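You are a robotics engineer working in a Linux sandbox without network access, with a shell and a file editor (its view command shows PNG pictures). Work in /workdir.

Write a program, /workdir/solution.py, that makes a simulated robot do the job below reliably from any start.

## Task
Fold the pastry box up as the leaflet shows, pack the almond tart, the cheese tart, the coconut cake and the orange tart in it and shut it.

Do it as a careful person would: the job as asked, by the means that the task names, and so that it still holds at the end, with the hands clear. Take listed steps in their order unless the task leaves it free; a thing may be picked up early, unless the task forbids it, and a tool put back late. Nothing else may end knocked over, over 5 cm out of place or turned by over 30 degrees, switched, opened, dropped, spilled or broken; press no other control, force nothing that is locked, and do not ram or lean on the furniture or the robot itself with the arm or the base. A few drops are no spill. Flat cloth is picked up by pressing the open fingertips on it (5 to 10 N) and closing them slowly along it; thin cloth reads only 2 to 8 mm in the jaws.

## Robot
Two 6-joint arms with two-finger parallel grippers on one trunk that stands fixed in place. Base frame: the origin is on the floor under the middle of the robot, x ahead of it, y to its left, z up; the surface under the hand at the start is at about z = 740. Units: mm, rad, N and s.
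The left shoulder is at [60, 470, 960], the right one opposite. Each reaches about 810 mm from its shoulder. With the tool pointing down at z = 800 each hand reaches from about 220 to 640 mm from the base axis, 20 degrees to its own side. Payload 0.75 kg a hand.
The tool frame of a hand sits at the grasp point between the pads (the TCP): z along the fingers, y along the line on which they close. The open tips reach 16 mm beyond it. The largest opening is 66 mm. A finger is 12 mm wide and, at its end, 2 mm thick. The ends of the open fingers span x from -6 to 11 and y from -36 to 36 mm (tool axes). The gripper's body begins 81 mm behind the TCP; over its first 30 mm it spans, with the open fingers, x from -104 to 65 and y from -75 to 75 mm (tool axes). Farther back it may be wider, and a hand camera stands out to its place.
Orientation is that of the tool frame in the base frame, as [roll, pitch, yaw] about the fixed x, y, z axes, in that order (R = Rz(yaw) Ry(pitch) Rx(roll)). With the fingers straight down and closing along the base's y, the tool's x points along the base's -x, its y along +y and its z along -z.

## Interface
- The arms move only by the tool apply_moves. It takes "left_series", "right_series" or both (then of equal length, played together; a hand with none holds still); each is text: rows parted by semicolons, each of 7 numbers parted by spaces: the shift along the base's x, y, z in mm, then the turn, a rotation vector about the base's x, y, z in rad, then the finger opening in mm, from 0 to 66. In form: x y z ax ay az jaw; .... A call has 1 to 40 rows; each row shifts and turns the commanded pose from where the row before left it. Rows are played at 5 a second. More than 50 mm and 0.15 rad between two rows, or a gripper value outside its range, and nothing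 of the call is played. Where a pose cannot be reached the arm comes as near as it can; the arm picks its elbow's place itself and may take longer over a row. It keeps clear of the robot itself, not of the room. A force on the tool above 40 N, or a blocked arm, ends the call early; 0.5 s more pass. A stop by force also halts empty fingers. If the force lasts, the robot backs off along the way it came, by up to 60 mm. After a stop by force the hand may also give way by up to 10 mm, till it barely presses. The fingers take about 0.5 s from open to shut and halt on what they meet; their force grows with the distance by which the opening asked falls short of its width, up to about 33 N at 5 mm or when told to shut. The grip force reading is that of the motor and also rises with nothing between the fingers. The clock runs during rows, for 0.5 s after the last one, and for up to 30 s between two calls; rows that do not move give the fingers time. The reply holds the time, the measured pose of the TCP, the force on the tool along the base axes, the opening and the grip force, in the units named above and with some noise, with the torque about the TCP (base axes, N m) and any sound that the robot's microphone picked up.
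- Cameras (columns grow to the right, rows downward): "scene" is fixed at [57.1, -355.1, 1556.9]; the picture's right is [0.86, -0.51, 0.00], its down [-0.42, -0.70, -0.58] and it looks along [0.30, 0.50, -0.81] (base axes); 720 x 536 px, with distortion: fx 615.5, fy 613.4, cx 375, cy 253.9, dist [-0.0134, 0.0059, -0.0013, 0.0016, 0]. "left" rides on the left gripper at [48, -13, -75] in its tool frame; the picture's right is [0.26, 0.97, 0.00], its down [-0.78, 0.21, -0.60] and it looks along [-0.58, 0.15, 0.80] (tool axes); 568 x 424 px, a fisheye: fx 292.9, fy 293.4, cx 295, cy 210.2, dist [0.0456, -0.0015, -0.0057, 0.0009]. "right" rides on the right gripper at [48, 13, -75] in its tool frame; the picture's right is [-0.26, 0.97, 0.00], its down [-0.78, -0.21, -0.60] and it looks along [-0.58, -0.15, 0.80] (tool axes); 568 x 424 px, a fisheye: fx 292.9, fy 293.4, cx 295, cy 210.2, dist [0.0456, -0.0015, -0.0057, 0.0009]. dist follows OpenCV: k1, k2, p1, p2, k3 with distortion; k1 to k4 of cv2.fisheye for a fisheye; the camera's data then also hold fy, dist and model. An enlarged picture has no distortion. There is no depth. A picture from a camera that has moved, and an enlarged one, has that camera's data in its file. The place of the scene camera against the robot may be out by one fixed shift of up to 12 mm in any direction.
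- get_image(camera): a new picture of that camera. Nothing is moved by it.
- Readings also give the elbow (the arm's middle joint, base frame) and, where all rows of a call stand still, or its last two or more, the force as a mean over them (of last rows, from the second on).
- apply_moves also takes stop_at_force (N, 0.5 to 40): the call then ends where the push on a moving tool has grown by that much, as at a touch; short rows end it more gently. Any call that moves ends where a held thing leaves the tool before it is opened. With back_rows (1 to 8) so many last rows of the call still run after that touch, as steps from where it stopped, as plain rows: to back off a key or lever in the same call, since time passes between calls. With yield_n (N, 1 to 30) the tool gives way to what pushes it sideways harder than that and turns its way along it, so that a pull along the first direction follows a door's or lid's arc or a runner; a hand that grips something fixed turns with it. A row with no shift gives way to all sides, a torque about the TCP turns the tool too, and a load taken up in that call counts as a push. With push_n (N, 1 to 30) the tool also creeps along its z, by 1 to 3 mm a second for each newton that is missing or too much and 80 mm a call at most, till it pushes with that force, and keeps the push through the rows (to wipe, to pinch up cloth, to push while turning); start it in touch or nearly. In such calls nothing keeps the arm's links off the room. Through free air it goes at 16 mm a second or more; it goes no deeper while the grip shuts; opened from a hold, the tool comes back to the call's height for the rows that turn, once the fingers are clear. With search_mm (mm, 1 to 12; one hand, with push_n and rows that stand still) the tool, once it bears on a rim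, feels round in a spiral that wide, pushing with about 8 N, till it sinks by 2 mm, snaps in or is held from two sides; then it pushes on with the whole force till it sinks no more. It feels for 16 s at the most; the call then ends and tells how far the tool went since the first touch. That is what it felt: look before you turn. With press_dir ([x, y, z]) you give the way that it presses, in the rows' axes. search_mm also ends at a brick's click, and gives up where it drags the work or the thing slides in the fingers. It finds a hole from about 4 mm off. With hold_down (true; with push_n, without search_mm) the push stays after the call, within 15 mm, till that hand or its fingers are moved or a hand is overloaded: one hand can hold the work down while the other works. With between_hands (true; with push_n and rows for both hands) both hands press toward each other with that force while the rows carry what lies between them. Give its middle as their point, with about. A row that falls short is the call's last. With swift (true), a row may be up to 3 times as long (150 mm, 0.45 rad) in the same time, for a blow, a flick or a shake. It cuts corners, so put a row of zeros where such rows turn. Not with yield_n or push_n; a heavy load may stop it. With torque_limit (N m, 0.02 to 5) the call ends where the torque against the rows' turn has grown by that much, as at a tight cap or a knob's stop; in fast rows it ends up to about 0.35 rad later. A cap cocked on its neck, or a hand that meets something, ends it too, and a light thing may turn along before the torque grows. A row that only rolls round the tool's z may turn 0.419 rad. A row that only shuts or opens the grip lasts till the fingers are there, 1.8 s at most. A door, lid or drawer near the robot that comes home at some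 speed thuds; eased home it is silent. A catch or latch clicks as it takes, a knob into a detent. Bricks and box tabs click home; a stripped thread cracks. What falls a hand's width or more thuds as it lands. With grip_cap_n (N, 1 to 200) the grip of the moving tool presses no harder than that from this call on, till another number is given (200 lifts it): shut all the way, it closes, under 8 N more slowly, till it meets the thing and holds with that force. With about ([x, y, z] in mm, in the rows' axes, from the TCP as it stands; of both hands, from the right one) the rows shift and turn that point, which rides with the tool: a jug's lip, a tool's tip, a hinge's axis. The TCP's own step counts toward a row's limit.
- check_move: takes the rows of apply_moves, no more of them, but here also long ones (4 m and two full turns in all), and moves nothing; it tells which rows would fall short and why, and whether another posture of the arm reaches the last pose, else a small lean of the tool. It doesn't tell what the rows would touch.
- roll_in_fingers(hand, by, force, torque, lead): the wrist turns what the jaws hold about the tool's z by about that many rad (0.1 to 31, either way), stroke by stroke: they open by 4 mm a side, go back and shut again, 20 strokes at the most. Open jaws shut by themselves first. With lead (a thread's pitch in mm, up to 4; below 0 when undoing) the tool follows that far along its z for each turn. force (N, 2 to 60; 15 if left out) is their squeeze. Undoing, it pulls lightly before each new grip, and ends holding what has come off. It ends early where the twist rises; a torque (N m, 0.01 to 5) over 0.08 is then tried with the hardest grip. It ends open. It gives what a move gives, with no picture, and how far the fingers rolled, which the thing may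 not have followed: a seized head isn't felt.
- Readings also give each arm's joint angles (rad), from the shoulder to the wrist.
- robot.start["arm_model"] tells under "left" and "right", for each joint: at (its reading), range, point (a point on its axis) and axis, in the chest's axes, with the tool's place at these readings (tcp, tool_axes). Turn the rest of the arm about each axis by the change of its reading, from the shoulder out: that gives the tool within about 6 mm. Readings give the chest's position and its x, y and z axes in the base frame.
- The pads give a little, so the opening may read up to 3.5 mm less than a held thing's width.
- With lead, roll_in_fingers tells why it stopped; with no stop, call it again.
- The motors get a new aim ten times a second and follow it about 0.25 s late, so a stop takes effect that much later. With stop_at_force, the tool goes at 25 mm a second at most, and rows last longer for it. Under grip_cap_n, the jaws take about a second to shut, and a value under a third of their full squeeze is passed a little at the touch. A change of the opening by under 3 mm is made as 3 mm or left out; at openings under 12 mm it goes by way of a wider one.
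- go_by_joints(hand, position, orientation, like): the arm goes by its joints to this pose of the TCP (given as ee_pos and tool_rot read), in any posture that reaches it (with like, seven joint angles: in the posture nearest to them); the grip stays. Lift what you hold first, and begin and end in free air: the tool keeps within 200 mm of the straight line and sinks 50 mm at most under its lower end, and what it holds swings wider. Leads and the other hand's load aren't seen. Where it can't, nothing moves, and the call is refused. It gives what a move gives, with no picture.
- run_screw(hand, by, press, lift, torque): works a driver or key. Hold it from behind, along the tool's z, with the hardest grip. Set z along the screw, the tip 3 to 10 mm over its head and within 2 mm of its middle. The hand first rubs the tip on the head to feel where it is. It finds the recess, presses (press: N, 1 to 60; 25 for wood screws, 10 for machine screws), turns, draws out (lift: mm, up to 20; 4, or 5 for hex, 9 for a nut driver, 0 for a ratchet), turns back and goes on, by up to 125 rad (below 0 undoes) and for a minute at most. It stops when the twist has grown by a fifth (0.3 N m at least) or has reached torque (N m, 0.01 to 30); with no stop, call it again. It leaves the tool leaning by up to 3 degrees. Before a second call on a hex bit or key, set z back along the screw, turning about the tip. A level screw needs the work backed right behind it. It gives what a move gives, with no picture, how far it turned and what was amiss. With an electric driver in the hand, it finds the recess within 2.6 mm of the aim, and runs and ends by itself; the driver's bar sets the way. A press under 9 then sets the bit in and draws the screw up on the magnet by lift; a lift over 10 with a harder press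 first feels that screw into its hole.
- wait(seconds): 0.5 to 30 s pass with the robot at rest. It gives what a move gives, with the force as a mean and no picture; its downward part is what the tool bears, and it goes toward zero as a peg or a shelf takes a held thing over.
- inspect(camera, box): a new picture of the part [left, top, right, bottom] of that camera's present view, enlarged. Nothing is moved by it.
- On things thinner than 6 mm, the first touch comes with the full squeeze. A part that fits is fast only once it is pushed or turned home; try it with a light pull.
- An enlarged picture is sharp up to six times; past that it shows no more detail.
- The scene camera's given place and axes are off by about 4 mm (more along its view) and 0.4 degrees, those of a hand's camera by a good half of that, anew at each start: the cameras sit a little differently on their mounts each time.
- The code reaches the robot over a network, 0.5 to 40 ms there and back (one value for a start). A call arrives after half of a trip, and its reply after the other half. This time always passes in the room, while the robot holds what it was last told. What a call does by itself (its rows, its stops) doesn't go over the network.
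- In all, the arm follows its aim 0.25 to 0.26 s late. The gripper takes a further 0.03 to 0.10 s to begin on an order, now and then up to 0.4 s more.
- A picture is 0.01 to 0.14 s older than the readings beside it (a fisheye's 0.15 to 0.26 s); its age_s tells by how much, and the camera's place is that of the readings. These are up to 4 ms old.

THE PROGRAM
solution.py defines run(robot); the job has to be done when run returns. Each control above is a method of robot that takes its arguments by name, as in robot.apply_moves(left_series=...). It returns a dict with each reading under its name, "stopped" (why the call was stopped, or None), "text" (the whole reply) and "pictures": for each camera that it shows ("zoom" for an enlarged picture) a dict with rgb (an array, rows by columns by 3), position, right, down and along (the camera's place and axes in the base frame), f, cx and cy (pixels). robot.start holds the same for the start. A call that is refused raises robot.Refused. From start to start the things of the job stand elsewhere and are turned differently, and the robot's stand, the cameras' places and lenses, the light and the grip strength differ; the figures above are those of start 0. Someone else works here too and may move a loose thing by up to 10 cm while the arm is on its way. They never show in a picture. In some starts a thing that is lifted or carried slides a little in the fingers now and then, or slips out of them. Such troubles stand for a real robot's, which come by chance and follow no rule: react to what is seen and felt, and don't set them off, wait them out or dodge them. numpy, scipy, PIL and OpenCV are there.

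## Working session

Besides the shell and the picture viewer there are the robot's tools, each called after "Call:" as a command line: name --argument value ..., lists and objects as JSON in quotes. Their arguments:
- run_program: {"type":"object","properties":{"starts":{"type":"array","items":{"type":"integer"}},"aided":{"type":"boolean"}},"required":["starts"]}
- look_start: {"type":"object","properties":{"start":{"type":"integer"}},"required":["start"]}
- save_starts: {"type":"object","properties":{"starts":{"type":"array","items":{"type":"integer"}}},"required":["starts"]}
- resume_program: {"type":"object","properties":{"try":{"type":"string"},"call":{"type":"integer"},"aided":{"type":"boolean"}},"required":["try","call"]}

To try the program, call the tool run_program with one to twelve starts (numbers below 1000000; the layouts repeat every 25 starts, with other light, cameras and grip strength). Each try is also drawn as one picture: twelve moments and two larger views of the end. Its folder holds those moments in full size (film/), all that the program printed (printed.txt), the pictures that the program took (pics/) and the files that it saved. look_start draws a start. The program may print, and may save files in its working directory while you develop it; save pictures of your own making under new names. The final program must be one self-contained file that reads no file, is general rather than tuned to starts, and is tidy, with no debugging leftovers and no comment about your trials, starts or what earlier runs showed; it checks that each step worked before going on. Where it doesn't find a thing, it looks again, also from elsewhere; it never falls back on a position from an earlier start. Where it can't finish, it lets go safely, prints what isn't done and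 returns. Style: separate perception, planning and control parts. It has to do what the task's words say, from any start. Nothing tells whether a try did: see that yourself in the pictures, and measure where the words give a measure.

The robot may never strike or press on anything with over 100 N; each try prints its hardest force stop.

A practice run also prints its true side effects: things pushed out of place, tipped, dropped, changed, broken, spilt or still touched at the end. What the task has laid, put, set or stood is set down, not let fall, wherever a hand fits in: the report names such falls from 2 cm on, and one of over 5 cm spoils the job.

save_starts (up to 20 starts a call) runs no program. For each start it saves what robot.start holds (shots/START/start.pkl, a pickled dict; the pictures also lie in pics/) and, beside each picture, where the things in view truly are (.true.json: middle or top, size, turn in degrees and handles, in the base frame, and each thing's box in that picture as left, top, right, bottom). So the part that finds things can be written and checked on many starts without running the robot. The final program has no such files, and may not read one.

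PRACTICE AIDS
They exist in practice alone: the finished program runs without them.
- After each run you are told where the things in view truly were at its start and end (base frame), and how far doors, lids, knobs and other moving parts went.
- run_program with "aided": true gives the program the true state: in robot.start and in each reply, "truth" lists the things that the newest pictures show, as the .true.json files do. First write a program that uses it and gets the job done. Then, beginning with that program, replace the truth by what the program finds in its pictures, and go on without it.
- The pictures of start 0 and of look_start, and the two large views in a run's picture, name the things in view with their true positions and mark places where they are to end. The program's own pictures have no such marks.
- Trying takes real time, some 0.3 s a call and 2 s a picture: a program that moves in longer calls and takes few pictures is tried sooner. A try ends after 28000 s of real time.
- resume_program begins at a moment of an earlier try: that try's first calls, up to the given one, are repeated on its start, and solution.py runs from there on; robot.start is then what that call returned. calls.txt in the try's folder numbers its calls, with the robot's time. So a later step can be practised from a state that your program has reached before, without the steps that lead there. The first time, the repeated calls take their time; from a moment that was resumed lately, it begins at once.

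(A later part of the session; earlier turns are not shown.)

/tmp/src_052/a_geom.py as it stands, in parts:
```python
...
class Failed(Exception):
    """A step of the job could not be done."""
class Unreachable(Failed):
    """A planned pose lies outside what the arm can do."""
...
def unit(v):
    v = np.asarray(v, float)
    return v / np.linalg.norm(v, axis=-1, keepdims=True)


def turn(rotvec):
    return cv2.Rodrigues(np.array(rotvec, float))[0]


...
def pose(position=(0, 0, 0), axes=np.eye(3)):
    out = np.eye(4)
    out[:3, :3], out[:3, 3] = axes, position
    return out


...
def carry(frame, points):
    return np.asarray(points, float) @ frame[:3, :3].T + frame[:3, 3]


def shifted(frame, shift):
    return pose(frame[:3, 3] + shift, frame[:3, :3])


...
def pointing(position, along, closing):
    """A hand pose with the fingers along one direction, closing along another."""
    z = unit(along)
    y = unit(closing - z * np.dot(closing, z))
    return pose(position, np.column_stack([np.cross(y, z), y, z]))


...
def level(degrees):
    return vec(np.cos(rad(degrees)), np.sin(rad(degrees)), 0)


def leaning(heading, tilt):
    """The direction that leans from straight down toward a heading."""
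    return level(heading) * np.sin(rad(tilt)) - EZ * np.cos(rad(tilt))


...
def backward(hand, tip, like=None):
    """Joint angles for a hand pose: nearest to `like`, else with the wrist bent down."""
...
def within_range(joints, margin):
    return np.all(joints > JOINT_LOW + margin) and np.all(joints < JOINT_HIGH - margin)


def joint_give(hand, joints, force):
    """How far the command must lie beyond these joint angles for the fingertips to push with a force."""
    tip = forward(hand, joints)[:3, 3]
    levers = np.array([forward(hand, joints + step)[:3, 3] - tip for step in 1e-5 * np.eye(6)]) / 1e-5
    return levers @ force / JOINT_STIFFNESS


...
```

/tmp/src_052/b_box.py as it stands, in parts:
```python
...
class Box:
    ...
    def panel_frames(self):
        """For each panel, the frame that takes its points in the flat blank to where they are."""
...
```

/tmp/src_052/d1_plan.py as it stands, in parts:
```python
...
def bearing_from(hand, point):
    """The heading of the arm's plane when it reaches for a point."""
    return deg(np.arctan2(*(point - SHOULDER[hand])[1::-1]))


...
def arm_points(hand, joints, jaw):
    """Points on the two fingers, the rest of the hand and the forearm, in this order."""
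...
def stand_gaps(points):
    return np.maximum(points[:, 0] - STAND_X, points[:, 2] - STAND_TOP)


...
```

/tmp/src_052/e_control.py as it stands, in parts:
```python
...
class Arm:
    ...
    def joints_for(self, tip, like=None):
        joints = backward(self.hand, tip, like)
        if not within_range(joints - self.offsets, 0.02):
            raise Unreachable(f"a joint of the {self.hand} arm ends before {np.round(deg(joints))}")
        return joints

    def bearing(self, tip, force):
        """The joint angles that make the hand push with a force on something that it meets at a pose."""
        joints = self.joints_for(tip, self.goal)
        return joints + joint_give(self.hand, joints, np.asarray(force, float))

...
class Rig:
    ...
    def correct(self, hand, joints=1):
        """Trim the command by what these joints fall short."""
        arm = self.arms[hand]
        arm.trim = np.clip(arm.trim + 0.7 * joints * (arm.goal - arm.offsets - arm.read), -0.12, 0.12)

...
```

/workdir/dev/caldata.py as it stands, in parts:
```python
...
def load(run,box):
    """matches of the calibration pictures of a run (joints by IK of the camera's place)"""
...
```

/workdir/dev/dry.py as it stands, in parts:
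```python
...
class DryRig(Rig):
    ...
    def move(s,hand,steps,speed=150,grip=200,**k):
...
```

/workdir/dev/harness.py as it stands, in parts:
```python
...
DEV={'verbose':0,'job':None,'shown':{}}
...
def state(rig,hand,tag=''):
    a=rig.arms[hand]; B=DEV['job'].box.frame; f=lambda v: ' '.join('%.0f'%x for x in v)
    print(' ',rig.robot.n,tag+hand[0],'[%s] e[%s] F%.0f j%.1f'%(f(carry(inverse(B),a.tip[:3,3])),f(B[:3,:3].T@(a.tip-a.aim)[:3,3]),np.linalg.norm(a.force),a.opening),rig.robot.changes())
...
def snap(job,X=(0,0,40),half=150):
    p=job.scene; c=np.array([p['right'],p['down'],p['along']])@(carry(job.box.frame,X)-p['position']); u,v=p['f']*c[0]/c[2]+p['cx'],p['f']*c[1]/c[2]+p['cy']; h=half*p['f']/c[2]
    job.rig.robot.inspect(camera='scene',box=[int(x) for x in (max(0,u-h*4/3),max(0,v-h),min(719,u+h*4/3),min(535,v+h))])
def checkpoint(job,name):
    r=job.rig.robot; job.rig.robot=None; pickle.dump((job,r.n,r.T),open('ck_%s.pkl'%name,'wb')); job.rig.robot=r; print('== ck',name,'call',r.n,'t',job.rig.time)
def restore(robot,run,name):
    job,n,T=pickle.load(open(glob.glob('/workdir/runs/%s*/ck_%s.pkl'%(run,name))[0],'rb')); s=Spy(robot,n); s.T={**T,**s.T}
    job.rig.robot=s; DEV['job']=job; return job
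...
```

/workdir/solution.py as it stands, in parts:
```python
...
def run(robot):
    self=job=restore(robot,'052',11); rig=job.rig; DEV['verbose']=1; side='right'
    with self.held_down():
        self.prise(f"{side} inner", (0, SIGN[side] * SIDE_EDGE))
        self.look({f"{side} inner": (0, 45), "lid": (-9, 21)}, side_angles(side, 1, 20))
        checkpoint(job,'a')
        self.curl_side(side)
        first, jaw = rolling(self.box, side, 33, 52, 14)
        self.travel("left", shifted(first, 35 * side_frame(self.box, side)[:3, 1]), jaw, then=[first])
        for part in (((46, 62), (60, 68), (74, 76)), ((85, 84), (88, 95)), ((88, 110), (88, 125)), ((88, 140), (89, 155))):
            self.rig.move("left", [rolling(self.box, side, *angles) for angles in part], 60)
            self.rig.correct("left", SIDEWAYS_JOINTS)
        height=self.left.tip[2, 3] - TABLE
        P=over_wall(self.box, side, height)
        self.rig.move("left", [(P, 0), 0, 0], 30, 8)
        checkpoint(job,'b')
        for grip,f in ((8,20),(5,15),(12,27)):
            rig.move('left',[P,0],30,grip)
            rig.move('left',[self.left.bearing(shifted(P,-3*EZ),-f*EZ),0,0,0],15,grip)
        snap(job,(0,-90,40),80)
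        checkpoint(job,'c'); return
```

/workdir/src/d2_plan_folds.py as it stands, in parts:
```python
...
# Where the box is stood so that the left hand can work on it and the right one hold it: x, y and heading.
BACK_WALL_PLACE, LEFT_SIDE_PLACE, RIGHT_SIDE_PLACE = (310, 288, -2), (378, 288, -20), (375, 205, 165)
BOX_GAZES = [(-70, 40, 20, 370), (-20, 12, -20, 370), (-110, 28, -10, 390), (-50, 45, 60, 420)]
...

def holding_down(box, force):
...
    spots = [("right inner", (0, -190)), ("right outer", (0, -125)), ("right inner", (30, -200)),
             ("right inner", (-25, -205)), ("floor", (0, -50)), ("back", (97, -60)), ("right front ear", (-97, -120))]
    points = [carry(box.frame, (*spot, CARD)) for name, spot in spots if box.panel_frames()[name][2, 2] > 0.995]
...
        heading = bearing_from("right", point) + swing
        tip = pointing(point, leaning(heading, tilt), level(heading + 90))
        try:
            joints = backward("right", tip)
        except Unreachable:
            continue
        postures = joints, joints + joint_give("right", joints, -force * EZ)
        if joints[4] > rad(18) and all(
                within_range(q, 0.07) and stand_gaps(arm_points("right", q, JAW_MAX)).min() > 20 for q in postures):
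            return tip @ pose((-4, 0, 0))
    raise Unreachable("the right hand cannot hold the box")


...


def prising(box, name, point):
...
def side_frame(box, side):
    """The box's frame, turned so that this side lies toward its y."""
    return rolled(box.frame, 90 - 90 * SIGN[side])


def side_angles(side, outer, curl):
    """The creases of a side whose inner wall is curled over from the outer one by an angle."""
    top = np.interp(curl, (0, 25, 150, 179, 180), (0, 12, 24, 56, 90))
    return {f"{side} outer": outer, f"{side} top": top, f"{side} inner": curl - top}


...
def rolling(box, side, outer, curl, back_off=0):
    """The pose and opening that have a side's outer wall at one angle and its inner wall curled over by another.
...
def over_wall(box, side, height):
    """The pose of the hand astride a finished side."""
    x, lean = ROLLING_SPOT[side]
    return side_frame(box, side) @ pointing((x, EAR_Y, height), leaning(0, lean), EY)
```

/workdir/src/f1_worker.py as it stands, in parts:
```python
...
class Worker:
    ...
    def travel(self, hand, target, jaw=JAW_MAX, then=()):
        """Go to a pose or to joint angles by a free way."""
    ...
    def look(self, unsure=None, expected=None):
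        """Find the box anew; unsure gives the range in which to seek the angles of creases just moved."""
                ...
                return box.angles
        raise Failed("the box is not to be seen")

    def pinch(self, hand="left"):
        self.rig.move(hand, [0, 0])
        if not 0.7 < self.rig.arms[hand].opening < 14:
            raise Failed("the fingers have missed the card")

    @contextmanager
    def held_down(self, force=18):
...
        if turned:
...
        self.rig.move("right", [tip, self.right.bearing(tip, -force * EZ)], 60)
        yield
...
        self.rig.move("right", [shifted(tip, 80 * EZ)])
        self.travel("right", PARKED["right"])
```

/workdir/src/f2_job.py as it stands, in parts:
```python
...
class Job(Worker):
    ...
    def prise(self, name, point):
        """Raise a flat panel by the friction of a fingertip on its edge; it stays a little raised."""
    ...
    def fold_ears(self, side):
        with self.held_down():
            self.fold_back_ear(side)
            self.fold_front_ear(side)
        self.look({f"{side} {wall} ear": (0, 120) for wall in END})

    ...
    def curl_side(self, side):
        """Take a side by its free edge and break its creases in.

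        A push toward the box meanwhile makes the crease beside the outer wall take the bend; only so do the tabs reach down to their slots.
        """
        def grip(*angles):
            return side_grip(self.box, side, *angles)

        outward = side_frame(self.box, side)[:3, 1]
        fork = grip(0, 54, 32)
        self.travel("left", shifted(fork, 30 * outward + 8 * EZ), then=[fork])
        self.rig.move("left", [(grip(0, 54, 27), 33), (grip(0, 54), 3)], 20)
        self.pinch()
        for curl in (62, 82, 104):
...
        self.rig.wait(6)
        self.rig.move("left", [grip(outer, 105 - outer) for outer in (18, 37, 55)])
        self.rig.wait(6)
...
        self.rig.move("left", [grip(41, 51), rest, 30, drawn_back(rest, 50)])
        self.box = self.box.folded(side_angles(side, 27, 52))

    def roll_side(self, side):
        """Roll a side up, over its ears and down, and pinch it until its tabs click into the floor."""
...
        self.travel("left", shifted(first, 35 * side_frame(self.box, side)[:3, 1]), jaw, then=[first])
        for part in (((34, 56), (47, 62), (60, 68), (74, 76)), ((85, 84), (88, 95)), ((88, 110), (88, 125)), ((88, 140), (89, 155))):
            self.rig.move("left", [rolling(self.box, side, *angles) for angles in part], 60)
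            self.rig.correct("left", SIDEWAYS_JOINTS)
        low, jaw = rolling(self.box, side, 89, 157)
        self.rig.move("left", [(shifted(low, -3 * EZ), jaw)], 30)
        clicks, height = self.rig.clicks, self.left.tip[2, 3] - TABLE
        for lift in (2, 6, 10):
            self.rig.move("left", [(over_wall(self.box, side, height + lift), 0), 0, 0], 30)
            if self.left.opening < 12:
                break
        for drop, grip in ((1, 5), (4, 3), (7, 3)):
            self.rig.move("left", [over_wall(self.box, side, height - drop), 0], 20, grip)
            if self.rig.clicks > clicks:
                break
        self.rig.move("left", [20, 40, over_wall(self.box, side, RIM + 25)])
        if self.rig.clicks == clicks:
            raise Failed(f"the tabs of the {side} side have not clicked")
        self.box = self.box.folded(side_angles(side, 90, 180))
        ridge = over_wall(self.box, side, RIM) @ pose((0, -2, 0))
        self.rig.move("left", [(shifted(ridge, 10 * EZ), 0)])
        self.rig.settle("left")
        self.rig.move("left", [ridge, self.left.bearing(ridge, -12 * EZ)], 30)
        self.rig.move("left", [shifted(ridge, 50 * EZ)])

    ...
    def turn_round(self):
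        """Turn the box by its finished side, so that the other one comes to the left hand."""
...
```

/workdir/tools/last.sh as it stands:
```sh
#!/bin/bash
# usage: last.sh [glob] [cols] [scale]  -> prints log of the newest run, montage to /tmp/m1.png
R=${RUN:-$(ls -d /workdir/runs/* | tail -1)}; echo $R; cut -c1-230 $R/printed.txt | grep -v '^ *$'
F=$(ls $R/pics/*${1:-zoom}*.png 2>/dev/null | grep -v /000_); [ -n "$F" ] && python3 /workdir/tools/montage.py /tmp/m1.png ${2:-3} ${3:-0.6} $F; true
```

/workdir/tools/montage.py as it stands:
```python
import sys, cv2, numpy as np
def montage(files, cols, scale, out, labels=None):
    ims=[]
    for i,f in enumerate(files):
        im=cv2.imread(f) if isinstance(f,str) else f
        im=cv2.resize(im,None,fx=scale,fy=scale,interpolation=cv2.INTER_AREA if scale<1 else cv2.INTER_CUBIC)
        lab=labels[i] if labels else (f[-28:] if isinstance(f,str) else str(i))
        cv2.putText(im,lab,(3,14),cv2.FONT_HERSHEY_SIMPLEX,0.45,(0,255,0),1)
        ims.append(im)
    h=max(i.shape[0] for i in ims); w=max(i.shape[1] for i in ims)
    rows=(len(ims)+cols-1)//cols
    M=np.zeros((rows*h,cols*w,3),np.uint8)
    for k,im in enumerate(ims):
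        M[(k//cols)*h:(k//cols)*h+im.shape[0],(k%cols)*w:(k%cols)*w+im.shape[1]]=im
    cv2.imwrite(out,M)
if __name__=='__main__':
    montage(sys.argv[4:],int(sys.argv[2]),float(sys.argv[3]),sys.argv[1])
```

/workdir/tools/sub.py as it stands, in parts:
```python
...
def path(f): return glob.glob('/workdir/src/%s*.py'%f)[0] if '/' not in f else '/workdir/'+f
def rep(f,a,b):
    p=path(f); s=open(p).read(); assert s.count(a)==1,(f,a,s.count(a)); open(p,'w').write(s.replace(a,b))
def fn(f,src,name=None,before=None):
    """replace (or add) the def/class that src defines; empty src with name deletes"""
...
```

Call:
resume_program --try "052_start3" --call 298 --aided true

```text
start 3: the program ran to its end; ended at 641 s after 22 calls; force stops 0; side effects: pastry box right inner is still touched; pastry box flap is still touched; picture: runs/053_start3/film.png
truly, at the start (base frame, mm): pastry box middle [356.0, 138.0, 741.0], turned -75.0 degrees; almond tart middle [341.0, -297.0, 755.0], turned 82.0 degrees; pastry box inside top [360.0, 139.0, 743.0], turned -75.0 degrees; cheese tart middle [430.0, -310.0, 755.0], turned 122.0 degrees; coconut cake middle [355.0, -198.0, 755.0], turned 162.0 degrees; orange tart middle [444.0, -211.0, 755.0], turned -158.0 degrees; small baking tray middle [392.0, -254.0, 745.0], turned -8.0 degrees; red staff t-shirt middle [438.0, -487.0, 784.0], its own corners (two of the hem, then the upper outer ends) [[429.0, -393.0, 744.0], [457.0, -497.0, 742.0], [308.0, -406.0, 752.0], [497.0, -417.0, 741.0]], the middle of its top edge [405.0, -598.0, 745.0], 12% lying open; pastry box right front ear middle [293.0, -3.0, 741.0], turned to -0.0 degrees (shut 90.0, open 0.0); pastry box front wall middle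 [262.0, 113.0, 741.0], turned to 0.0 degrees (shut 90.0, open 0.0); pastry box right outer wall middle [387.0, 18.0, 741.0], turned to 0.0 degrees (shut 90.0, open 0.0); pastry box right wall top middle [396.0, -15.0, 741.0], turned to 0.0 degrees (shut 90.0, open 0.0); pastry box right inner wall middle [404.0, -47.0, 741.0], turned to 0.0 degrees (shut 90.0, open 0.0); pastry box right back ear middle [479.0, 46.0, 741.0], turned to 0.0 degrees (shut 90.0, open 0.0); pastry box left front ear middle [233.0, 229.0, 741.0], turned to -0.0 degrees (shut 90.0, open 0.0); pastry box back wall middle [450.0, 162.0, 741.0], turned to -0.0 degrees (shut 90.0, open 0.0)
truly, at the end (base frame, mm): pastry box middle [389.0, 211.0, 742.0], turned 75.0 degrees; almond tart middle [341.0, -297.0, 755.0], turned 82.0 degrees; pastry box inside top [385.0, 213.0, 743.0], turned 75.0 degrees; cheese tart middle [430.0, -310.0, 755.0], turned 122.0 degrees; orange tart middle [444.0, -211.0, 755.0], turned -158.0 degrees; pastry box right inner wall middle [427.0, 353.0, 786.0], turned to 79.8 degrees (shut 90.0, open 0.0); pastry box left wall top middle [365.0, 124.0, 802.0], turned to 93.5 degrees (shut 90.0, open 0.0); pastry box right wall top middle [429.0, 362.0, 757.0], turned to 21.6 degrees (shut 90.0, open 0.0); pastry box left outer wall middle [364.0, 121.0, 772.0], turned to 89.6 degrees (shut 90.0, open 0.0); pastry box right outer wall middle [421.0, 330.0, 748.0], turned to 12.5 degrees (shut 90.0, open 0.0); pastry box right front ear middle [449.0, 290.0, 772.0], turned to 87.8 degrees (shut 90.0, open 0.0); pastry box right back ear middle [376.0, 309.0, 771.0], turned to 88.2 degrees (shut 90.0, open 0.0); pastry box left lid wing middle [302.0, 127.0, 869.0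], turned to 0.3 degrees (shut 90.0, open 0.0); pastry box right lid wing middle [356.0, 329.0, 869.0], turned to -1.4 degrees (shut 90.0, open 0.0); pastry box front wall middle [454.0, 194.0, 772.0], turned to 88.1 degrees (shut 90.0, open 0.0); pastry box lid middle [329.0, 228.0, 867.0], turned to 5.7 degrees (shut 90.0, open 0.0)
truly, parts that move: pastry box right front ear turns from 90 (shut) to 0 (open) degrees: -0 at the start, -0 to 88.5 on the way, 87.8 at the end; pastry box front wall turns from 90 (shut) to 0 (open) degrees: 0 at the start, 0 to 88.1 on the way, 88.1 at the end; pastry box right outer wall turns from 90 (shut) to 0 (open) degrees: 0 at the start, 0 to 19.8 on the way, 12.5 at the end; pastry box right wall top turns from 90 (shut) to 0 (open) degrees: 0 at the start, -0.1 to 24.9 on the way, 21.6 at the end; pastry box right inner wall turns from 90 (shut) to 0 (open) degrees: 0 at the start, 0 to 79.8 on the way, 79.8 at the end; pastry box right back ear turns from 90 (shut) to 0 (open) degrees: 0 at the start, 0 to 88.8 on the way, 88.2 at the end; pastry box left front ear turns from 90 (shut) to 0 (open) degrees: -0 at the start, -0 to 90 on the way, 89.6 at the end; pastry box back wall turns from 90 (shut) to 0 (open) degrees: -0 at the start, -0 to 89.3 on the way, 89.3 at the end
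```

```bash
cd /workdir; tools/last.sh '' 3 0.7
```

```text
/workdir/runs/053_start3
  302 l [3 -193 7] e[3 0 2] F5 j66.0 box=(380,211,744,164,2) F=88.0 B=89.3 lid=4.3 LF=90.0 RF=88.4 LB=90.0 RB=88.8 Lo=89.5 Lt=93.5 Li=85.8 Rw=-1.4
  303 l [2 -182 7] e[1 -32 -1] F17 j66.1 box=(379,208,741,164,0) Ro=3.4
  304 l [-1 -138 53] e[1 -8 1] F11 j66.0 Ro=19.8 Rt=23.7 Ri=18.4
  305 l [2 -206 60] e[2 1 -1] F9 j66.0 Ro=4.9 Rt=7.2 Ri=4.9
  311 LOOK 0.89 [377.6 206.  164.5] [379. 208. 164.] F=87 B=87(89) lid=9(4) LF=87(90) RF=88 LB=91 RB=88 Lo=86(90) Lt=84(94) Li=95(86) Ro=3(5) Rt=7 Ri=9(5) 0.4s
== ck a call 311 t 626.4
  call 313 NOTE stopped in row 3 (left hand): the held thing left the tool; the commanded pose is now the  []
  call 314 NOTE stopped in row 1 (left hand): the held thing left the tool; the commanded pose is now the  []
  315 l [-16 -184 38] e[-6 -3 7] F7 j1.9 box=(387,217,742,163,0) Ro=13.6 Rt=20.8 Ri=19.1
  316 l [-16 -184 38] e[-6 -3 8] F9 j1.9 
  317 l [-11 -191 34] e[-6 -0 7] F13 j2.1 box=(383,228,741,162,0) Ro=9.0 Rt=24.1 Ri=29.4
  318 l [-11 -180 40] e[-5 -0 7] F12 j2.1 box=(383,225,742,163,0) Ro=11.9 Ri=43.4
  319 l [-14 -164 41] e[-6 1 7] F8 j1.9 box=(386,216,742,164,1) Ri=62.6
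  call 320 NOTE stopped in row 4 (left hand): the arm was blocked; the commanded pose is now the measured  ['the left forearm leant on something, up to 20 N']
Traceback (most recent call last):
  File "solution.py", line 10, in run
    self.curl_side(side)
  File "/workdir/src/f2_job.py", line 158, in curl_side
    self.rig.move("left", [self.left.bearing(grip(0, curl), 2 * outward - 4 * EZ)])
  File "/workdir/src/e_control.py", line 158, in move
    raise Stopped(f"a move ended early: {stopped}")
harness.Stopped: a move ended early: stopped in row 4 (left hand): the arm was blocked; the commanded pose is now the measured one
```

```bash
cd /workdir
cat > /tmp/e.py <<'E'
from sub import *
fn('d2','''
def holding_down(box, force):
    """The pose in which the right hand's open fingers press a flat part of the box on the table."""
    spots = [("right inner", (0, -190)), ("right outer", (0, -125)), ("right inner", (30, -200)),
             ("right inner", (-25, -205)), ("floor", (0, -50)), ("back", (97, -60)), ("right front ear", (-97, -120))]
    points = [carry(box.frame, (*spot, CARD)) for name, spot in spots if box.panel_frames()[name][2, 2] > 0.995]
    for swing, point, tilt in itertools.product((0, 20, 40), points, range(25, 55, 5)):
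        heading = bearing_from("right", point) + swing
        tip = pointing(point, leaning(heading, tilt), level(heading + 90))
        try:
            joints = backward("right", tip)
        except Unreachable:
            continue
        postures = joints, joints + joint_give("right", joints, -force * EZ)
        if joints[4] > rad(18) and all(
                within_range(q, 0.07) and stand_gaps(arm_points("right", q, JAW_MAX)).min() > 20 for q in postures):
            return tip @ pose((-4, 0, 0))
    raise Unreachable("the right hand cannot hold the box")
''')
fn('d2','''
def front_grip(box):
    """The pose of the right hand that has the box by its front wall, from beyond the left side."""
    return box.frame @ pointing((-WALL_X - 1, 38, 46), leaning(-90, 41), EX)
''',before='prising')
fn('f1','''
    @contextmanager
    def held_down(self, force=18):
        """Keep the box still with the right hand: on its flat right side or, once it is turned round, by its front wall."""
        turned = self.box.frame[1, 1] < 0
        tip, jaw = (front_grip(self.box), 36) if turned else (holding_down(self.box, force), JAW_MAX)
        self.travel("right", shifted(tip, 80 * EZ), jaw, then=[shifted(tip, 12 * EZ)])
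        if turned:
            self.rig.move("right", [tip], 60)
            self.pinch("right")
        self.rig.move("right", [tip, self.right.bearing(tip, -force * EZ)], 60)
        yield
        self.rig.move("right", [self.right.joints_for(tip), jaw], 80)
        self.rig.move("right", [shifted(tip, 80 * EZ)])
        self.travel("right", PARKED["right"])
''')
fn('f2','',name='pinch')
fn('f1','''
    def pinch(self, hand="left"):
        self.rig.move(hand, [0, 0])
        if not 0.7 < self.rig.arms[hand].opening < 14:
            raise Failed("the fingers have missed the card")
''',before='held_down')
rep('f2','(62, 80, 100, 122)','(62, 82, 104)')
rep('f2','grip(outer, 124 - outer) for outer in (22, 44, 66)','grip(outer, 105 - outer) for outer in (18, 37, 55)')
rep('f2','rest = grip(36, 58)','rest = grip(27, 52)')
rep('f2','grip(50, 58)','grip(41, 51)')
rep('f2','side_angles(side, 36, 58)','side_angles(side, 27, 52)')
rep('f2','side, 33, 52, 14','side, 24, 48, 14')
rep('f2','((46, 62), (60, 68), (74, 76))','((34, 56), (47, 62), (60, 68), (74, 76))')
E
tools/py /tmp/e.py; grep -n "def pinch" src/*.py;  tools/py dev/dry.py 10 3 | cut -c1-170
```

```text
src/f1_worker.py:74:    def pinch(self, hand="left"):
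layout 3
## 10 folding the right ears t=397
   travel r 17 [ 55  65  38  20  39 -31]  
   held_down r 1 [ 55  67  38  21  38 -32] f/left inner 5 f/left top 5 f/left front ear 8 f/left outer 8  NEARLIMIT
   pinch r 3 [ 55  67  38  21  38 -32] f/front -1 f/left inner 5 f/left top 5 f/left front ear 8 f/left outer 8  NEARLIMIT
   held_down r 7 [ 55  69  40  16  41 -32] f/table -15 f/floor -1 f/left inner -1 f/left front ear -1 f/front -0 f/left outer 0 f/lef  NEARLIMIT
   travel l 7 [ -8  26 142  77  43 -68] f/right back ear 8 
   fold_back_ear l 6 [  4  33 113  38  57 -29] f/right back ear -1 f/right outer 7 
   fold_back_ear l 4 [ 17  37 100  20  65 -24] f/right outer 7 
   fold_back_ear l 4 [ 24  38  97  17  67 -31] f/floor 8 rail/right front ear 8 
   fold_back_ear l 2 [ 26  39  97  18  70 -37] rail/right front ear 6 f/floor 8 d405/front 10  ARMS 29
   fold_back_ear l 9 [  8  31  96  22  76 -21] rail/right front ear 7 f/floor 8  ARMS 44
   travel l 13 [ 22  29  90   0  64 -84]  
   fold_front_ear l 3 [ 22  34  93   0  55 -84]   ARMS 44
   pinch l 3 [ 22  34  93   0  55 -84] f/right front ear -1  ARMS 44
   fold_front_ear l 24 [29 34 94  1 55 76] f/right front ear -1  ARMS 29
   fold_front_ear l 13 [26 24 97  1 62 12] f/front 2  ARMS 30
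   held_down r 7 [ 55  67  38  21  38 -32] f/table -4 f/floor -1 f/left front ear -1 f/front -1 f/left inner -1 f/left outer -0 f/lef  NEARLIMIT ARMS 36
   held_down r 3 [ 55  61  34  17  47 -27]   ARMS 36
   travel r 15 [ 15 -10  90   0  90   0]  
   travel l 10 [-11  -8 125  35  85 -37]  
   travel l 8 [ 25 -31 134   7  67 -34]  
## 11 folding the right side t=462
   travel r 17 [ 55  65  38  20  39 -31]  
   held_down r 1 [ 55  67  38  21  38 -32] f/left inner 5 f/left top 5 f/left front ear 8 f/left outer 8  NEARLIMIT
   pinch r 3 [ 55  67  38  21  38 -32] f/front -1 f/left inner 5 f/left top 5 f/left front ear 8 f/left outer 8  NEARLIMIT
   held_down r 7 [ 55  69  40  16  41 -32] f/table -15 f/floor -1 f/left inner -1 f/left front ear -1 f/front -0 f/left outer 0 f/lef  NEARLIMIT
   travel l 12 [  5  27 113  17  43 -23]  
   prise l 2 [  5  29 113  18  41 -24] f/table -2 f/right inner 5 f/right top 9 
   prise l 6 [ 10  29 114  23  42 -23] f/table -2 f/right inner 2 f/right outer 10 f/right top 10 
   prise l 3 [ 12  22 114  23  47 -18]  
   prise l 3 [  3  21 112  15  50 -22]  
   travel l 5 [-11  -8 125  35  85 -37]  
   travel l 8 [ 25 -31 134   7  67 -34]  
   travel l 12 [ -3  34 107  41  59 -46] f/right inner 0 f/table 4 
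   curl_side l 3 [ -4  34 107  40  60 -46] f/right inner -0 
   pinch l 2 [ -4  34 107  40  60 -46]  
   curl_side l 2 [ -1  30 109  31  53 -39] f/right inner 8 
   curl_side l 3 [ 11  25 112   9  44 -11] f/right inner 9 
   curl_side l 4 [ 25  26 111 -20  48  24]  
   curl_side l 3 [ 31  21 107 -17  58  25]  
   curl_side l 8 [ 10  15 108  13  58 -12]  
   travel l 11 [-12  40 100  45  74 -54]  
   roll_side l 13 [  3  32 110  55  66 -49] f/right inner -1 
   roll_side l 6 [ 15  25 113  39  50 -28] f/right inner -1 
   roll_side l 6 [ 27  24 110   6  45   8] f/right front ear 5 f/right back ear 8  ARMS 39
   roll_side l 3 [ 29  28 110   0  43  14] f/right front ear 4 f/right back ear 4  ARMS 35
   roll_side l 1 [ 29  28 110   0  42  14] f/right front ear 4 f/right back ear 4  ARMS 38
   roll_side l 4 [ 27  28 110   0  42  12] f/right front ear -1 f/right back ear 0  ARMS 43
   roll_side l 2 [ 27  28 110   0  42  12] f/right back ear -1 f/right front ear -1 
   roll_side l 5 [ 27  19 108   0  53  12] f/right outer 3 
   roll_side l 1 [ 28  21 109   0  51  13]  
   roll_side l 5 [ 28  23 110   0  49  13] f/right inner -1 f/right top 0 f/right outer 1 f/right front ear 9 
   roll_side l 2 [ 28  16 107   0  57  13]  
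   held_down r 7 [ 55  67  38  21  38 -32] f/table -4 f/floor -1 f/left front ear -1 f/front -1 f/left inner -1 f/left outer -0 f/lef  NEARLIMIT ARMS 39
   held_down r 3 [ 55  61  34  17  47 -27]   ARMS 37
   travel r 15 [ 15 -10  90   0  90   0]  
   travel l 11 [-11  -8 125  35  85 -37]  
   travel l 8 [ 25 -31 134   7  67 -34]  
t 535.2000000000003
```

```bash
cd /workdir; cat > dev/lay.py <<'E'
"""true layouts: tray, pastries, leaflet per layout"""
from harness import *
import json
def layout(n):
    T={}
    for f in glob.glob('/workdir/shots/%d/pics/*.true.json'%n):
        d=json.load(open(f)); d=d if isinstance(d,list) else d.get('things') or d.get('truth') or list(d.values())[0]
        for t in d: T[t['name']]=t
    return T
def tray_corners(T):
    t=T['small baking tray']; c=vec(*t['centre']); a,b=t['size'][:2]; R=turn(EZ*rad(t['yaw']))
    return np.array([c+R@vec(i*a/2,j*b/2,0) for i,j in((1,1),(1,-1),(-1,-1),(-1,1))])
if __name__=='__main__':
    for n in range(25):
        T=layout(n); C=tray_corners(T); o=np.argsort(-C[:,1]); print(n,vec(*T['small baking tray']['centre'][:2]),T['small baking tray']['yaw'],C[o[0],:2],C[o[1],:2],[k for k in T if not k.startswith('pastry box') and 'tart' not in k and 'cake' not in k and 'tray' not in k])
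E
tools/py dev/lay.py
```

```text
Traceback (most recent call last):
  File "/workdir/dev/lay.py", line 15, in <module>
    T=layout(n); C=tray_corners(T); o=np.argsort(-C[:,1]); print(n,vec(*T['small baking tray']['centre'][:2]),T['small baking tray']['yaw'],C[o[0],:2],C[o[1],:2],[k for k in T if not k.startswith('pastry box') and 'tart' not in k and 'cake' not in k and 'tray' not in k])
                   ~~~~~~~~~~~~^^^
  File "/workdir/dev/lay.py", line 11, in tray_corners
    t=T['small baking tray']; c=vec(*t['centre']); a,b=t['size'][:2]; R=turn(EZ*rad(t['yaw']))
      ~^^^^^^^^^^^^^^^^^^^^^
KeyError: 'small baking tray'
```

```bash
cd /workdir; ls shots | head -30 | tr '\n' ' '; ls shots/0 shots/0/pics; head -c 600 $(find shots/0 -name '*scene*.true.json')
```

```text
0 1 10 11 12 13 14 15 16 17 18 19 2 20 21 22 23 24 3 4 5 6 7 8 9 shots/0:
pics
start.pkl

shots/0/pics:
000_left.json
000_left.png
000_left.true.json
000_right.json
000_right.png
000_right.true.json
000_scene.json
000_scene.png
000_scene.true.json
{"time_s": 0.0, "things": [{"name": "pastry box", "centre": [307.0, 180.0, 741.0], "size": [186.0, 133.0, 3.0], "yaw": -90.0, "tilt": 0, "foot_top_z": [740.0, 743.0], "box": [278, 193, 406, 307]}, {"name": "almond tart", "centre": [473.0, -130.0, 755.0], "size": [52.0, 52.0, 22.0], "yaw": -84.0, "tilt": 0, "foot_top_z": [744.0, 765.0], "box": [525, 325, 564, 360]}, {"name": "pastry box inside", "top": [311.0, 180.0, 743.0], "size": [142.0, 106.0], "yaw": -90.0}, {"name": "cheese tart", "centre": [383.0, -140.0, 755.0], "size": [52.0, 52.0, 22.0], "yaw": -44.0, "tilt": 0, "foot_top_z": [744.0, 
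```

```bash
cd /workdir; python3 - <<'E'
import json
for n in (0,1,2,3):
    d=json.load(open(f'/workdir/shots/{n}/pics/000_scene.true.json'))
    print([ (t['name'],t.get('size')) for t in d['things'] if not t['name'].startswith('pastry box')])
E
sed -i "s/t=T\['small baking tray'\]/t=tray(T)/; s/T\['small baking tray'\]/tray(T)/g" dev/lay.py
sed -i "s/^def tray_corners/def tray(T): return [t for k,t in T.items() if 'tray' in k][0]\ndef tray_corners/" dev/lay.py; tools/py dev/lay.py 2>&1 | cut -c1-150
```

```text
[('almond tart', [52.0, 52.0, 22.0]), ('cheese tart', [52.0, 52.0, 22.0]), ('coconut cake', [52.0, 52.0, 22.0]), ('orange tart', [52.0, 52.0, 22.0])]
[('almond tart', [52.0, 52.0, 22.0]), ('cheese tart', [52.0, 52.0, 22.0]), ('coconut cake', [52.0, 52.0, 22.0]), ('orange tart', [52.0, 52.0, 22.0]), ('red staff t-shirt', None), ('small baking tray', [200.0, 220.0, 10.0])]
[('almond tart', [52.0, 52.0, 22.0]), ('cheese tart', [52.0, 52.0, 22.0]), ('coconut cake', [52.0, 52.0, 22.0]), ('orange tart', [52.0, 52.0, 22.0]), ('small baking tray', [200.0, 220.0, 10.0]), ('red staff t-shirt', None)]
[('almond tart', [52.0, 52.0, 22.0]), ('cheese tart', [52.0, 52.0, 22.0]), ('coconut cake', [52.0, 52.0, 22.0]), ('orange tart', [52.0, 52.0, 22.0]), ('small baking tray', [200.0, 220.0, 10.0]), ('red staff t-shirt', None)]
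Traceback (most recent call last):
  File "/workdir/dev/lay.py", line 16, in <module>
    T=layout(n); C=tray_corners(T); o=np.argsort(-C[:,1]); print(n,vec(*tray(T)['centre'][:2]),tray(T)['yaw'],C[o[0],:2],C[o[1],:2],[k for k in T if n
                   ~~~~~~~~~~~~^^^
  File "/workdir/dev/lay.py", line 12, in tray_corners
    t=tray(T); c=vec(*t['centre']); a,b=t['size'][:2]; R=turn(EZ*rad(t['yaw']))
  File "/workdir/dev/lay.py", line 10, in tray
    def tray(T): return [t for k,t in T.items() if 'tray' in k][0]
                        ~~~~~~~~~~~~~~~~~~~~~~~~~~~~~~~~~~~~~~~^^^
IndexError: list index out of range
```

```bash
cd /workdir; cat > dev/lay.py <<'E'
"""true layouts: tray, pastries per layout"""
from harness import *
import json
PN=['almond tart','cheese tart','coconut cake','orange tart']
def layout(n):
    T={}
    for f in glob.glob('/workdir/shots/%d/pics/*.true.json'%n):
        for t in json.load(open(f))['things']: T[t['name']]=t
    return T
def tray_corners(T):
    P=np.array([T[k]['centre'] for k in PN]); c=P.mean(0); a,b=unit(P[1]-P[0]),unit(P[2]-P[0])
    return np.array([c+i*100*a+j*110*b for i,j in((1,1),(1,-1),(-1,-1),(-1,1))])
if __name__=='__main__':
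    for n in range(25):
        T=layout(n); C=tray_corners(T); o=np.argsort(-C[:,1]); print(n,C.mean(0)[:2].round(),C[o[0],:2].round(),C[o[1],:2].round(),[k for k in T if not k.startswith('pastry box') and k not in PN])
E
tools/py dev/lay.py 2>&1 | cut -c1-150
```

```text
0 [ 434. -184.] [521. -64.] [322. -86.] []
1 [ 383. -146.] [438.  -8.] [250. -79.] ['red staff t-shirt', 'small baking tray']
2 [ 395. -235.] [ 505. -135.] [ 285. -135.] ['small baking tray', 'red staff t-shirt']
3 [ 392. -254.] [ 309. -131.] [ 507. -160.] ['small baking tray', 'red staff t-shirt']
4 [ 461. -132.] [456.  16.] [ 312. -123.] ['small baking tray']
5 [ 382. -128.] [321.   7.] [523. -80.] ['small baking tray']
6 [ 383. -106.] [446.  28.] [242. -55.] ['small baking tray']
7 [439. -77.] [484.  64.] [294. -45.] []
8 [333. -74.] [441.  29.] [221.  22.] ['small baking tray']
9 [ 532. -250.] [ 439. -133.] [ 656. -168.] ['small baking tray', 'red staff t-shirt']
10 [ 305. -214.] [393. -93.] [ 177. -140.] ['red staff t-shirt', 'small baking tray']
11 [ 443. -124.] [346. -12.] [564. -38.] ['small baking tray', 'red staff t-shirt']
12 [ 372. -116.] [269.  -9.] [489. -23.] ['small baking tray']
13 [ 378. -228.] [ 299. -102.] [ 510. -161.] ['red staff t-shirt', 'small baking tray']
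14 [ 381. -147.] [491. -47.] [271. -47.] ['small baking tray']
15 [356. -70.] [440.  53.] [242.  26.] ['small baking tray']
16 [ 320. -244.] [ 408. -124.] [ 209. -144.] ['small baking tray', 'red staff t-shirt']
17 [ 376. -133.] [422.   9.] [240. -73.] []
18 [ 402. -232.] [450. -91.] [ 267. -171.] ['small baking tray', 'red staff t-shirt']
19 [ 358. -150.] [265. -34.] [464. -47.] []
20 [ 376. -245.] [ 313. -110.] [ 516. -194.] ['small baking tray', 'red staff t-shirt']
21 [ 378. -142.] [274. -36.] [494. -47.] ['small baking tray']
22 [ 406. -223.] [ 502. -109.] [ 302. -118.] []
23 [ 392. -281.] [ 497. -177.] [ 278. -185.] ['red staff t-shirt', 'small baking tray']
24 [ 411. -140.] [306. -36.] [525. -44.] []
```

```bash
cd /workdir; sed -i 's/(375, 205, 165)/(355, 195, 163)/' src/d2_plan_folds.py;  tools/py dev/dry.py 99 3 | cut -c1-170
cat > solution.py <<'E'
import sys; sys.path.insert(0,'/workdir/dev')
from harness import *
@guarded
def run(robot):
    self=job=restore(robot,'049','e'); rig=job.rig; DEV['verbose']=1; side='right'
    job.turn_round(); checkpoint(job,10)
    job.fold_ears('right'); checkpoint(job,11)
    with self.held_down():
        state(rig,'right')
        self.prise(f"{side} inner", (0, SIGN[side] * SIDE_EDGE))
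        self.look({f"{side} inner": (0, 45), "lid": (-9, 21)}, side_angles(side, 1, 20))
        checkpoint(job,'a')
        self.curl_side(side)
        first, jaw = rolling(self.box, side, 24, 48, 14)
        self.travel("left", shifted(first, 35 * side_frame(self.box, side)[:3, 1]), jaw, then=[first])
        for part in (((34,56),(47, 62), (60, 68), (74, 76)), ((85, 84), (88, 95)), ((88, 110), (88, 125)), ((88, 140), (89, 155))):
            self.rig.move("left", [rolling(self.box, side, *angles) for angles in part], 60)
            self.rig.correct("left", SIDEWAYS_JOINTS)
        height=self.left.tip[2, 3] - TABLE
        P=over_wall(self.box, side, height)
        self.rig.move("left", [(P, 0), 0, 0], 30, 8)
        checkpoint(job,'b')
        for grip,f in ((8,20),(5,15),(12,27)):
            rig.move('left',[P,0],30,grip)
            rig.move('left',[self.left.bearing(shifted(P,-3*EZ),-f*EZ),0,0,0],15,grip)
        snap(job,(0,-90,40),80)
        checkpoint(job,'c'); raise Failed('end')
E
```

```text
layout 3
   fold_back_ear l [ 28  38 100  19  68 -37]  ARMS 32
   fold_front_ear l [ 24  33  96   0  54 -84]  ARMS 44
   pinch l [ 24  33  96   0  54 -84]  ARMS 44
   fold_front_ear l [32 32 97  1 54 76]  ARMS 30
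   fold_front_ear l [29 23 99  1 61 12]  ARMS 30
   held_down r [ 57  59  53  21  30 -31]  ARMS 36
   held_down r [ 57  52  51  17  39 -25]  ARMS 36
   roll_side l [ 30  23 112   6  44   9]  ARMS 39
   roll_side l [ 31  26 112   0  41  14]  ARMS 35
   roll_side l [ 31  27 112   0  41  14]  ARMS 39
   roll_side l [ 30  26 113   0  41  13]  ARMS 43
   held_down r [ 57  59  53  21  30 -31]  ARMS 39
   held_down r [ 57  52  51  17  39 -25]  ARMS 37
t 534.4000000000002
```

Call:
resume_program --try "049_start3" --call 254 --aided true

```text
start 3: the program ran to its end; ended at 689 s after 78 calls; force stops 0; side effects: pastry box front is still touched; pastry box right side is still touched; pastry box right inner is still touched; picture: runs/054_start3/film.png
truly, at the start (base frame, mm): pastry box middle [356.0, 138.0, 741.0], turned -75.0 degrees; almond tart middle [341.0, -297.0, 755.0], turned 82.0 degrees; pastry box inside top [360.0, 139.0, 743.0], turned -75.0 degrees; cheese tart middle [430.0, -310.0, 755.0], turned 122.0 degrees; coconut cake middle [355.0, -198.0, 755.0], turned 162.0 degrees; orange tart middle [444.0, -211.0, 755.0], turned -158.0 degrees; small baking tray middle [392.0, -254.0, 745.0], turned -8.0 degrees; red staff t-shirt middle [438.0, -487.0, 784.0], its own corners (two of the hem, then the upper outer ends) [[429.0, -393.0, 744.0], [457.0, -497.0, 742.0], [308.0, -406.0, 752.0], [497.0, -417.0, 741.0]], the middle of its top edge [405.0, -598.0, 745.0], 12% lying open; pastry box right front ear middle [293.0, -3.0, 741.0], turned to -0.0 degrees (shut 90.0, open 0.0); pastry box front wall middle [262.0, 113.0, 741.0], turned to 0.0 degrees (shut 90.0, open 0.0); pastry box right outer wall middle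 [387.0, 18.0, 741.0], turned to 0.0 degrees (shut 90.0, open 0.0); pastry box right wall top middle [396.0, -15.0, 741.0], turned to 0.0 degrees (shut 90.0, open 0.0); pastry box right inner wall middle [404.0, -47.0, 741.0], turned to 0.0 degrees (shut 90.0, open 0.0); pastry box right back ear middle [479.0, 46.0, 741.0], turned to 0.0 degrees (shut 90.0, open 0.0); pastry box left front ear middle [233.0, 229.0, 741.0], turned to -0.0 degrees (shut 90.0, open 0.0); pastry box back wall middle [450.0, 162.0, 741.0], turned to -0.0 degrees (shut 90.0, open 0.0)
truly, at the end (base frame, mm): pastry box middle [363.0, 192.0, 741.0], turned 73.0 degrees; almond tart middle [341.0, -297.0, 755.0], turned 82.0 degrees; pastry box inside top [359.0, 193.0, 743.0], turned 73.0 degrees; cheese tart middle [430.0, -310.0, 755.0], turned 122.0 degrees; orange tart middle [444.0, -211.0, 755.0], turned -158.0 degrees; pastry box right outer wall middle [390.0, 281.0, 772.0], turned to 90.4 degrees (shut 90.0, open 0.0); pastry box right inner wall middle [388.0, 275.0, 776.0], turned to 119.3 degrees (shut 90.0, open 0.0); pastry box right front ear middle [423.0, 267.0, 770.0], turned to 90.0 degrees (shut 90.0, open 0.0); pastry box right wall top middle [389.0, 278.0, 804.0], turned to 60.2 degrees (shut 90.0, open 0.0); pastry box right back ear middle [353.0, 288.0, 771.0], turned to 90.0 degrees (shut 90.0, open 0.0); pastry box front wall middle [426.0, 173.0, 772.0], turned to 91.3 degrees (shut 90.0, open 0.0); pastry box left wall top middle [337.0, 105.0, 802.0], turned to 93.6 degrees (shut 90.0, open 0.0); pastry box left outer wall middle [336.0, 102.0, 772.0], turned to 89.6 degrees (shut 90.0, open 0.0); pastry box back wall middle [299.0, 211.0, 772.0], turned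 to 89.1 degrees (shut 90.0, open 0.0); pastry box right lid wing middle [332.0, 310.0, 869.0], turned to -1.3 degrees (shut 90.0, open 0.0); pastry box lid middle [302.0, 210.0, 867.0], turned to 4.3 degrees (shut 90.0, open 0.0)
truly, parts that move: pastry box right front ear turns from 90 (shut) to 0 (open) degrees: -0 at the start, -25.7 to 148.1 on the way, 90 at the end; pastry box front wall turns from 90 (shut) to 0 (open) degrees: 0 at the start, 0 to 91.3 on the way, 91.3 at the end; pastry box right outer wall turns from 90 (shut) to 0 (open) degrees: 0 at the start, 0 to 90.5 on the way, 90.4 at the end; pastry box right wall top turns from 90 (shut) to 0 (open) degrees: 0 at the start, -0.2 to 60.2 on the way, 60.2 at the end; pastry box right inner wall turns from 90 (shut) to 0 (open) degrees: 0 at the start, -0.1 to 140.4 on the way, 119.3 at the end; pastry box right back ear turns from 90 (shut) to 0 (open) degrees: 0 at the start, -11.9 to 143.6 on the way, 90 at the end; pastry box left front ear turns from 90 (shut) to 0 (open) degrees: -0 at the start, -0 to 89.6 on the way, 89.6 at the end; pastry box back wall turns from 90 (shut) to 0 (open) degrees: -0 at the start, -0 to 89.1 on the way, 89.1 at the end
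```

```bash
cd /workdir; tools/last.sh '' 3 0.7
```

```text
/workdir/runs/054_start3
  256 l [-27 91 30] e[-2 1 -0] F6 j40.4 box=(367,278,742,-18,0) F=88.0 B=88.0 lid=4.1 LF=89.6 RF=-25.5 LB=89.6 RB=-11.9 Lo=89.6 Lt=94.8 Li=84.5 Rw=-1.4
  257 l [-27 90 29] e[-2 0 -1] F6 j8.5 Li=86.0
  258 l [40 -167 31] e[-3 2 -0] F20 j8.5 box=(358,199,743,163,1)
  259 l [-25 89 96] e[0 -1 2] F7 j39.6 box=(358,199,741,163,0) Lt=93.6
  265 LOOK 0.86 [355.8 198.1 162.9] [358. 199. 163.] F=86(88) B=88 lid=4 LF=87(90) RF=-25 LB=91 RB=-11 Lo=88 Lt=84(94) Li=95(86) 0.4s
== ck 10 call 265 t 529.9
  268 r [-66 40 43] e[1 2 -3] F13 j2.5 
  271 l [39 -136 12] e[1 -3 -0] F10 j0.0 box=(357,197,742,163,0) F=90.4 RB=37.0
  272 l [16 -100 13] e[-0 -1 1] F9 j0.0 RB=80.4
  273 l [26 -61 13] e[2 1 1] F10 j0.0 RB=122.2
  274 l [37 -48 13] e[-1 -1 1] F8 j0.0 RB=143.6
  275 wait l [36 -47 13] e[-1 1 1] F4 j0.0 
  276 l [-3 -146 81] e[0 -3 -1] F8 j0.0 box=(355,196,742,164,0) RB=85.5
  278 l [-79 -122 36] e[4 -3 0] F5 j30.0 
  279 l [-79 -122 35] e[3 -3 -0] F6 j2.4 
  280 l [-48 -52 35] e[5 10 -2] F14 j2.2 box=(359,196,744,162,2) RF=147.8
  281 wait l [-49 -52 36] e[5 10 -1] F8 j2.2 
  282 l [-40 -90 97] e[1 -1 -1] F7 j22.1 box=(360,195,742,162,0) RF=88.3
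  291 LOOK 0.79 [357.9 199.5 163.3] [359. 201. 163.] F=90 B=87(89) lid=7(4) LF=87(90) RF=65(88) LB=91(90) RB=86 Lo=86(90) Lt=84(94) Li=95(86) 0.4s
== ck 11 call 291 t 603.6
  294 r [-68 41 45] e[-1 3 -1] F21 j2.4 box=(362,200,742,163,0)
  295 r [-67 43 43] e[-4 -24 52] F26 j2.5 box=(362,198,742,163,0)
  297 l [2 -194 6] e[2 -1 1] F7 j65.5 
  298 l [2 -180 7] e[3 -28 -0] F18 j66.0 box=(362,193,742,164,0)
  299 l [-2 -157 56] e[1 -25 3] F15 j66.0 Rt=10.9 Ri=42.3
  300 l [0 -207 62] e[0 1 0] F7 j65.7 Rt=-0.0 Ri=16.4
  306 LOOK 0.84 [361.9 190.7 164.5] [363. 192. 164.] F=90 B=87(89) lid=7(4) LF=87(90) RF=65(88) LB=91(90) RB=86 Lo=85(90) Lt=84(94) Li=95(86) Ro=-2(0) Rt=12(-0) Ri=5(16) 0.4s
== ck a call 306 t 627.0
  call 308 NOTE stopped in row 3 (left hand): the held thing left the tool; the commanded pose is now the  []
  310 l [-12 -180 34] e[-2 1 4] F9 j4.0 box=(364,192,742,163,0) Ro=11.1 Rt=7.2 Ri=28.2
  311 l [-14 -180 36] e[-4 0 6] F8 j3.8 
  312 l [-9 -177 33] e[-3 13 6] F16 j2.9 Ro=5.9 Rt=10.7 Ri=40.9
  313 l [-8 -167 36] e[-0 10 3] F13 j2.7 Ro=4.7 Rt=12.3 Ri=60.4
  314 l [-12 -154 37] e[-4 8 3] F13 j2.2 Ri=84.1
  315 wait l [-13 -154 37] e[-5 8 3] F9 j2.2 
  316 l [-12 -118 90] e[-2 4 -1] F15 j1.9 RB=87.3 Ro=61.3 Rt=1.9 Ri=41.1
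  317 wait l [-13 -117 92] e[-3 5 1] F13 j1.9 
  318 l [-14 -170 120] e[-4 -1 4] F8 j30.0 Ro=32.5 Ri=42.4
  321 l [-9 -97 64] e[-1 -3 -0] F6 j66.0 Ro=70.6 Rt=6.9 Ri=71.4
  322 l [-9 -72 56] e[-1 0 1] F6 j52.4 RF=89.5 RB=89.4 Ro=87.6 Rt=9.0 Ri=83.9
  323 l [-9 -73 47] e[-1 2 3] F10 j42.1 Ro=90.4 Rt=11.1 Ri=106.1
  324 l [-9 -79 23] e[-1 2 2] F7 j28.6 Ri=140.4
  325 l [-7 -81 24] e[1 9 1] F15 j25.3 box=(362,191,742,164,0) Rt=15.0 Ri=138.9
== ck b call 325 t 676.5
  326 l [-6 -81 24] e[2 9 1] F16 j24.4 Rt=16.8
  327 l [-1 -86 11] e[-6 7 5] F13 j13.8 Rt=47.2 Ri=126.1
  328 l [-4 -88 21] e[4 2 -3] F14 j12.6 box=(363,192,744,163,2) Rt=50.7 Ri=124.0
  329 l [-1 -89 13] e[-3 4 4] F8 j9.8 box=(363,192,741,163,0) Rt=57.0 Ri=121.5
  330 l [-3 -89 17] e[5 1 -6] F17 j8.5 box=(364,192,745,163,2) Rt=58.8
  331 l [0 -89 10] e[-9 6 9] F15 j8.7 box=(363,192,741,163,0) Rt=60.2 Ri=119.4
== ck c call 332 t 688.9
Traceback (most recent call last):
  File "solution.py", line 27, in run
    checkpoint(job,'c'); raise Failed('end')
harness.Failed: end
```

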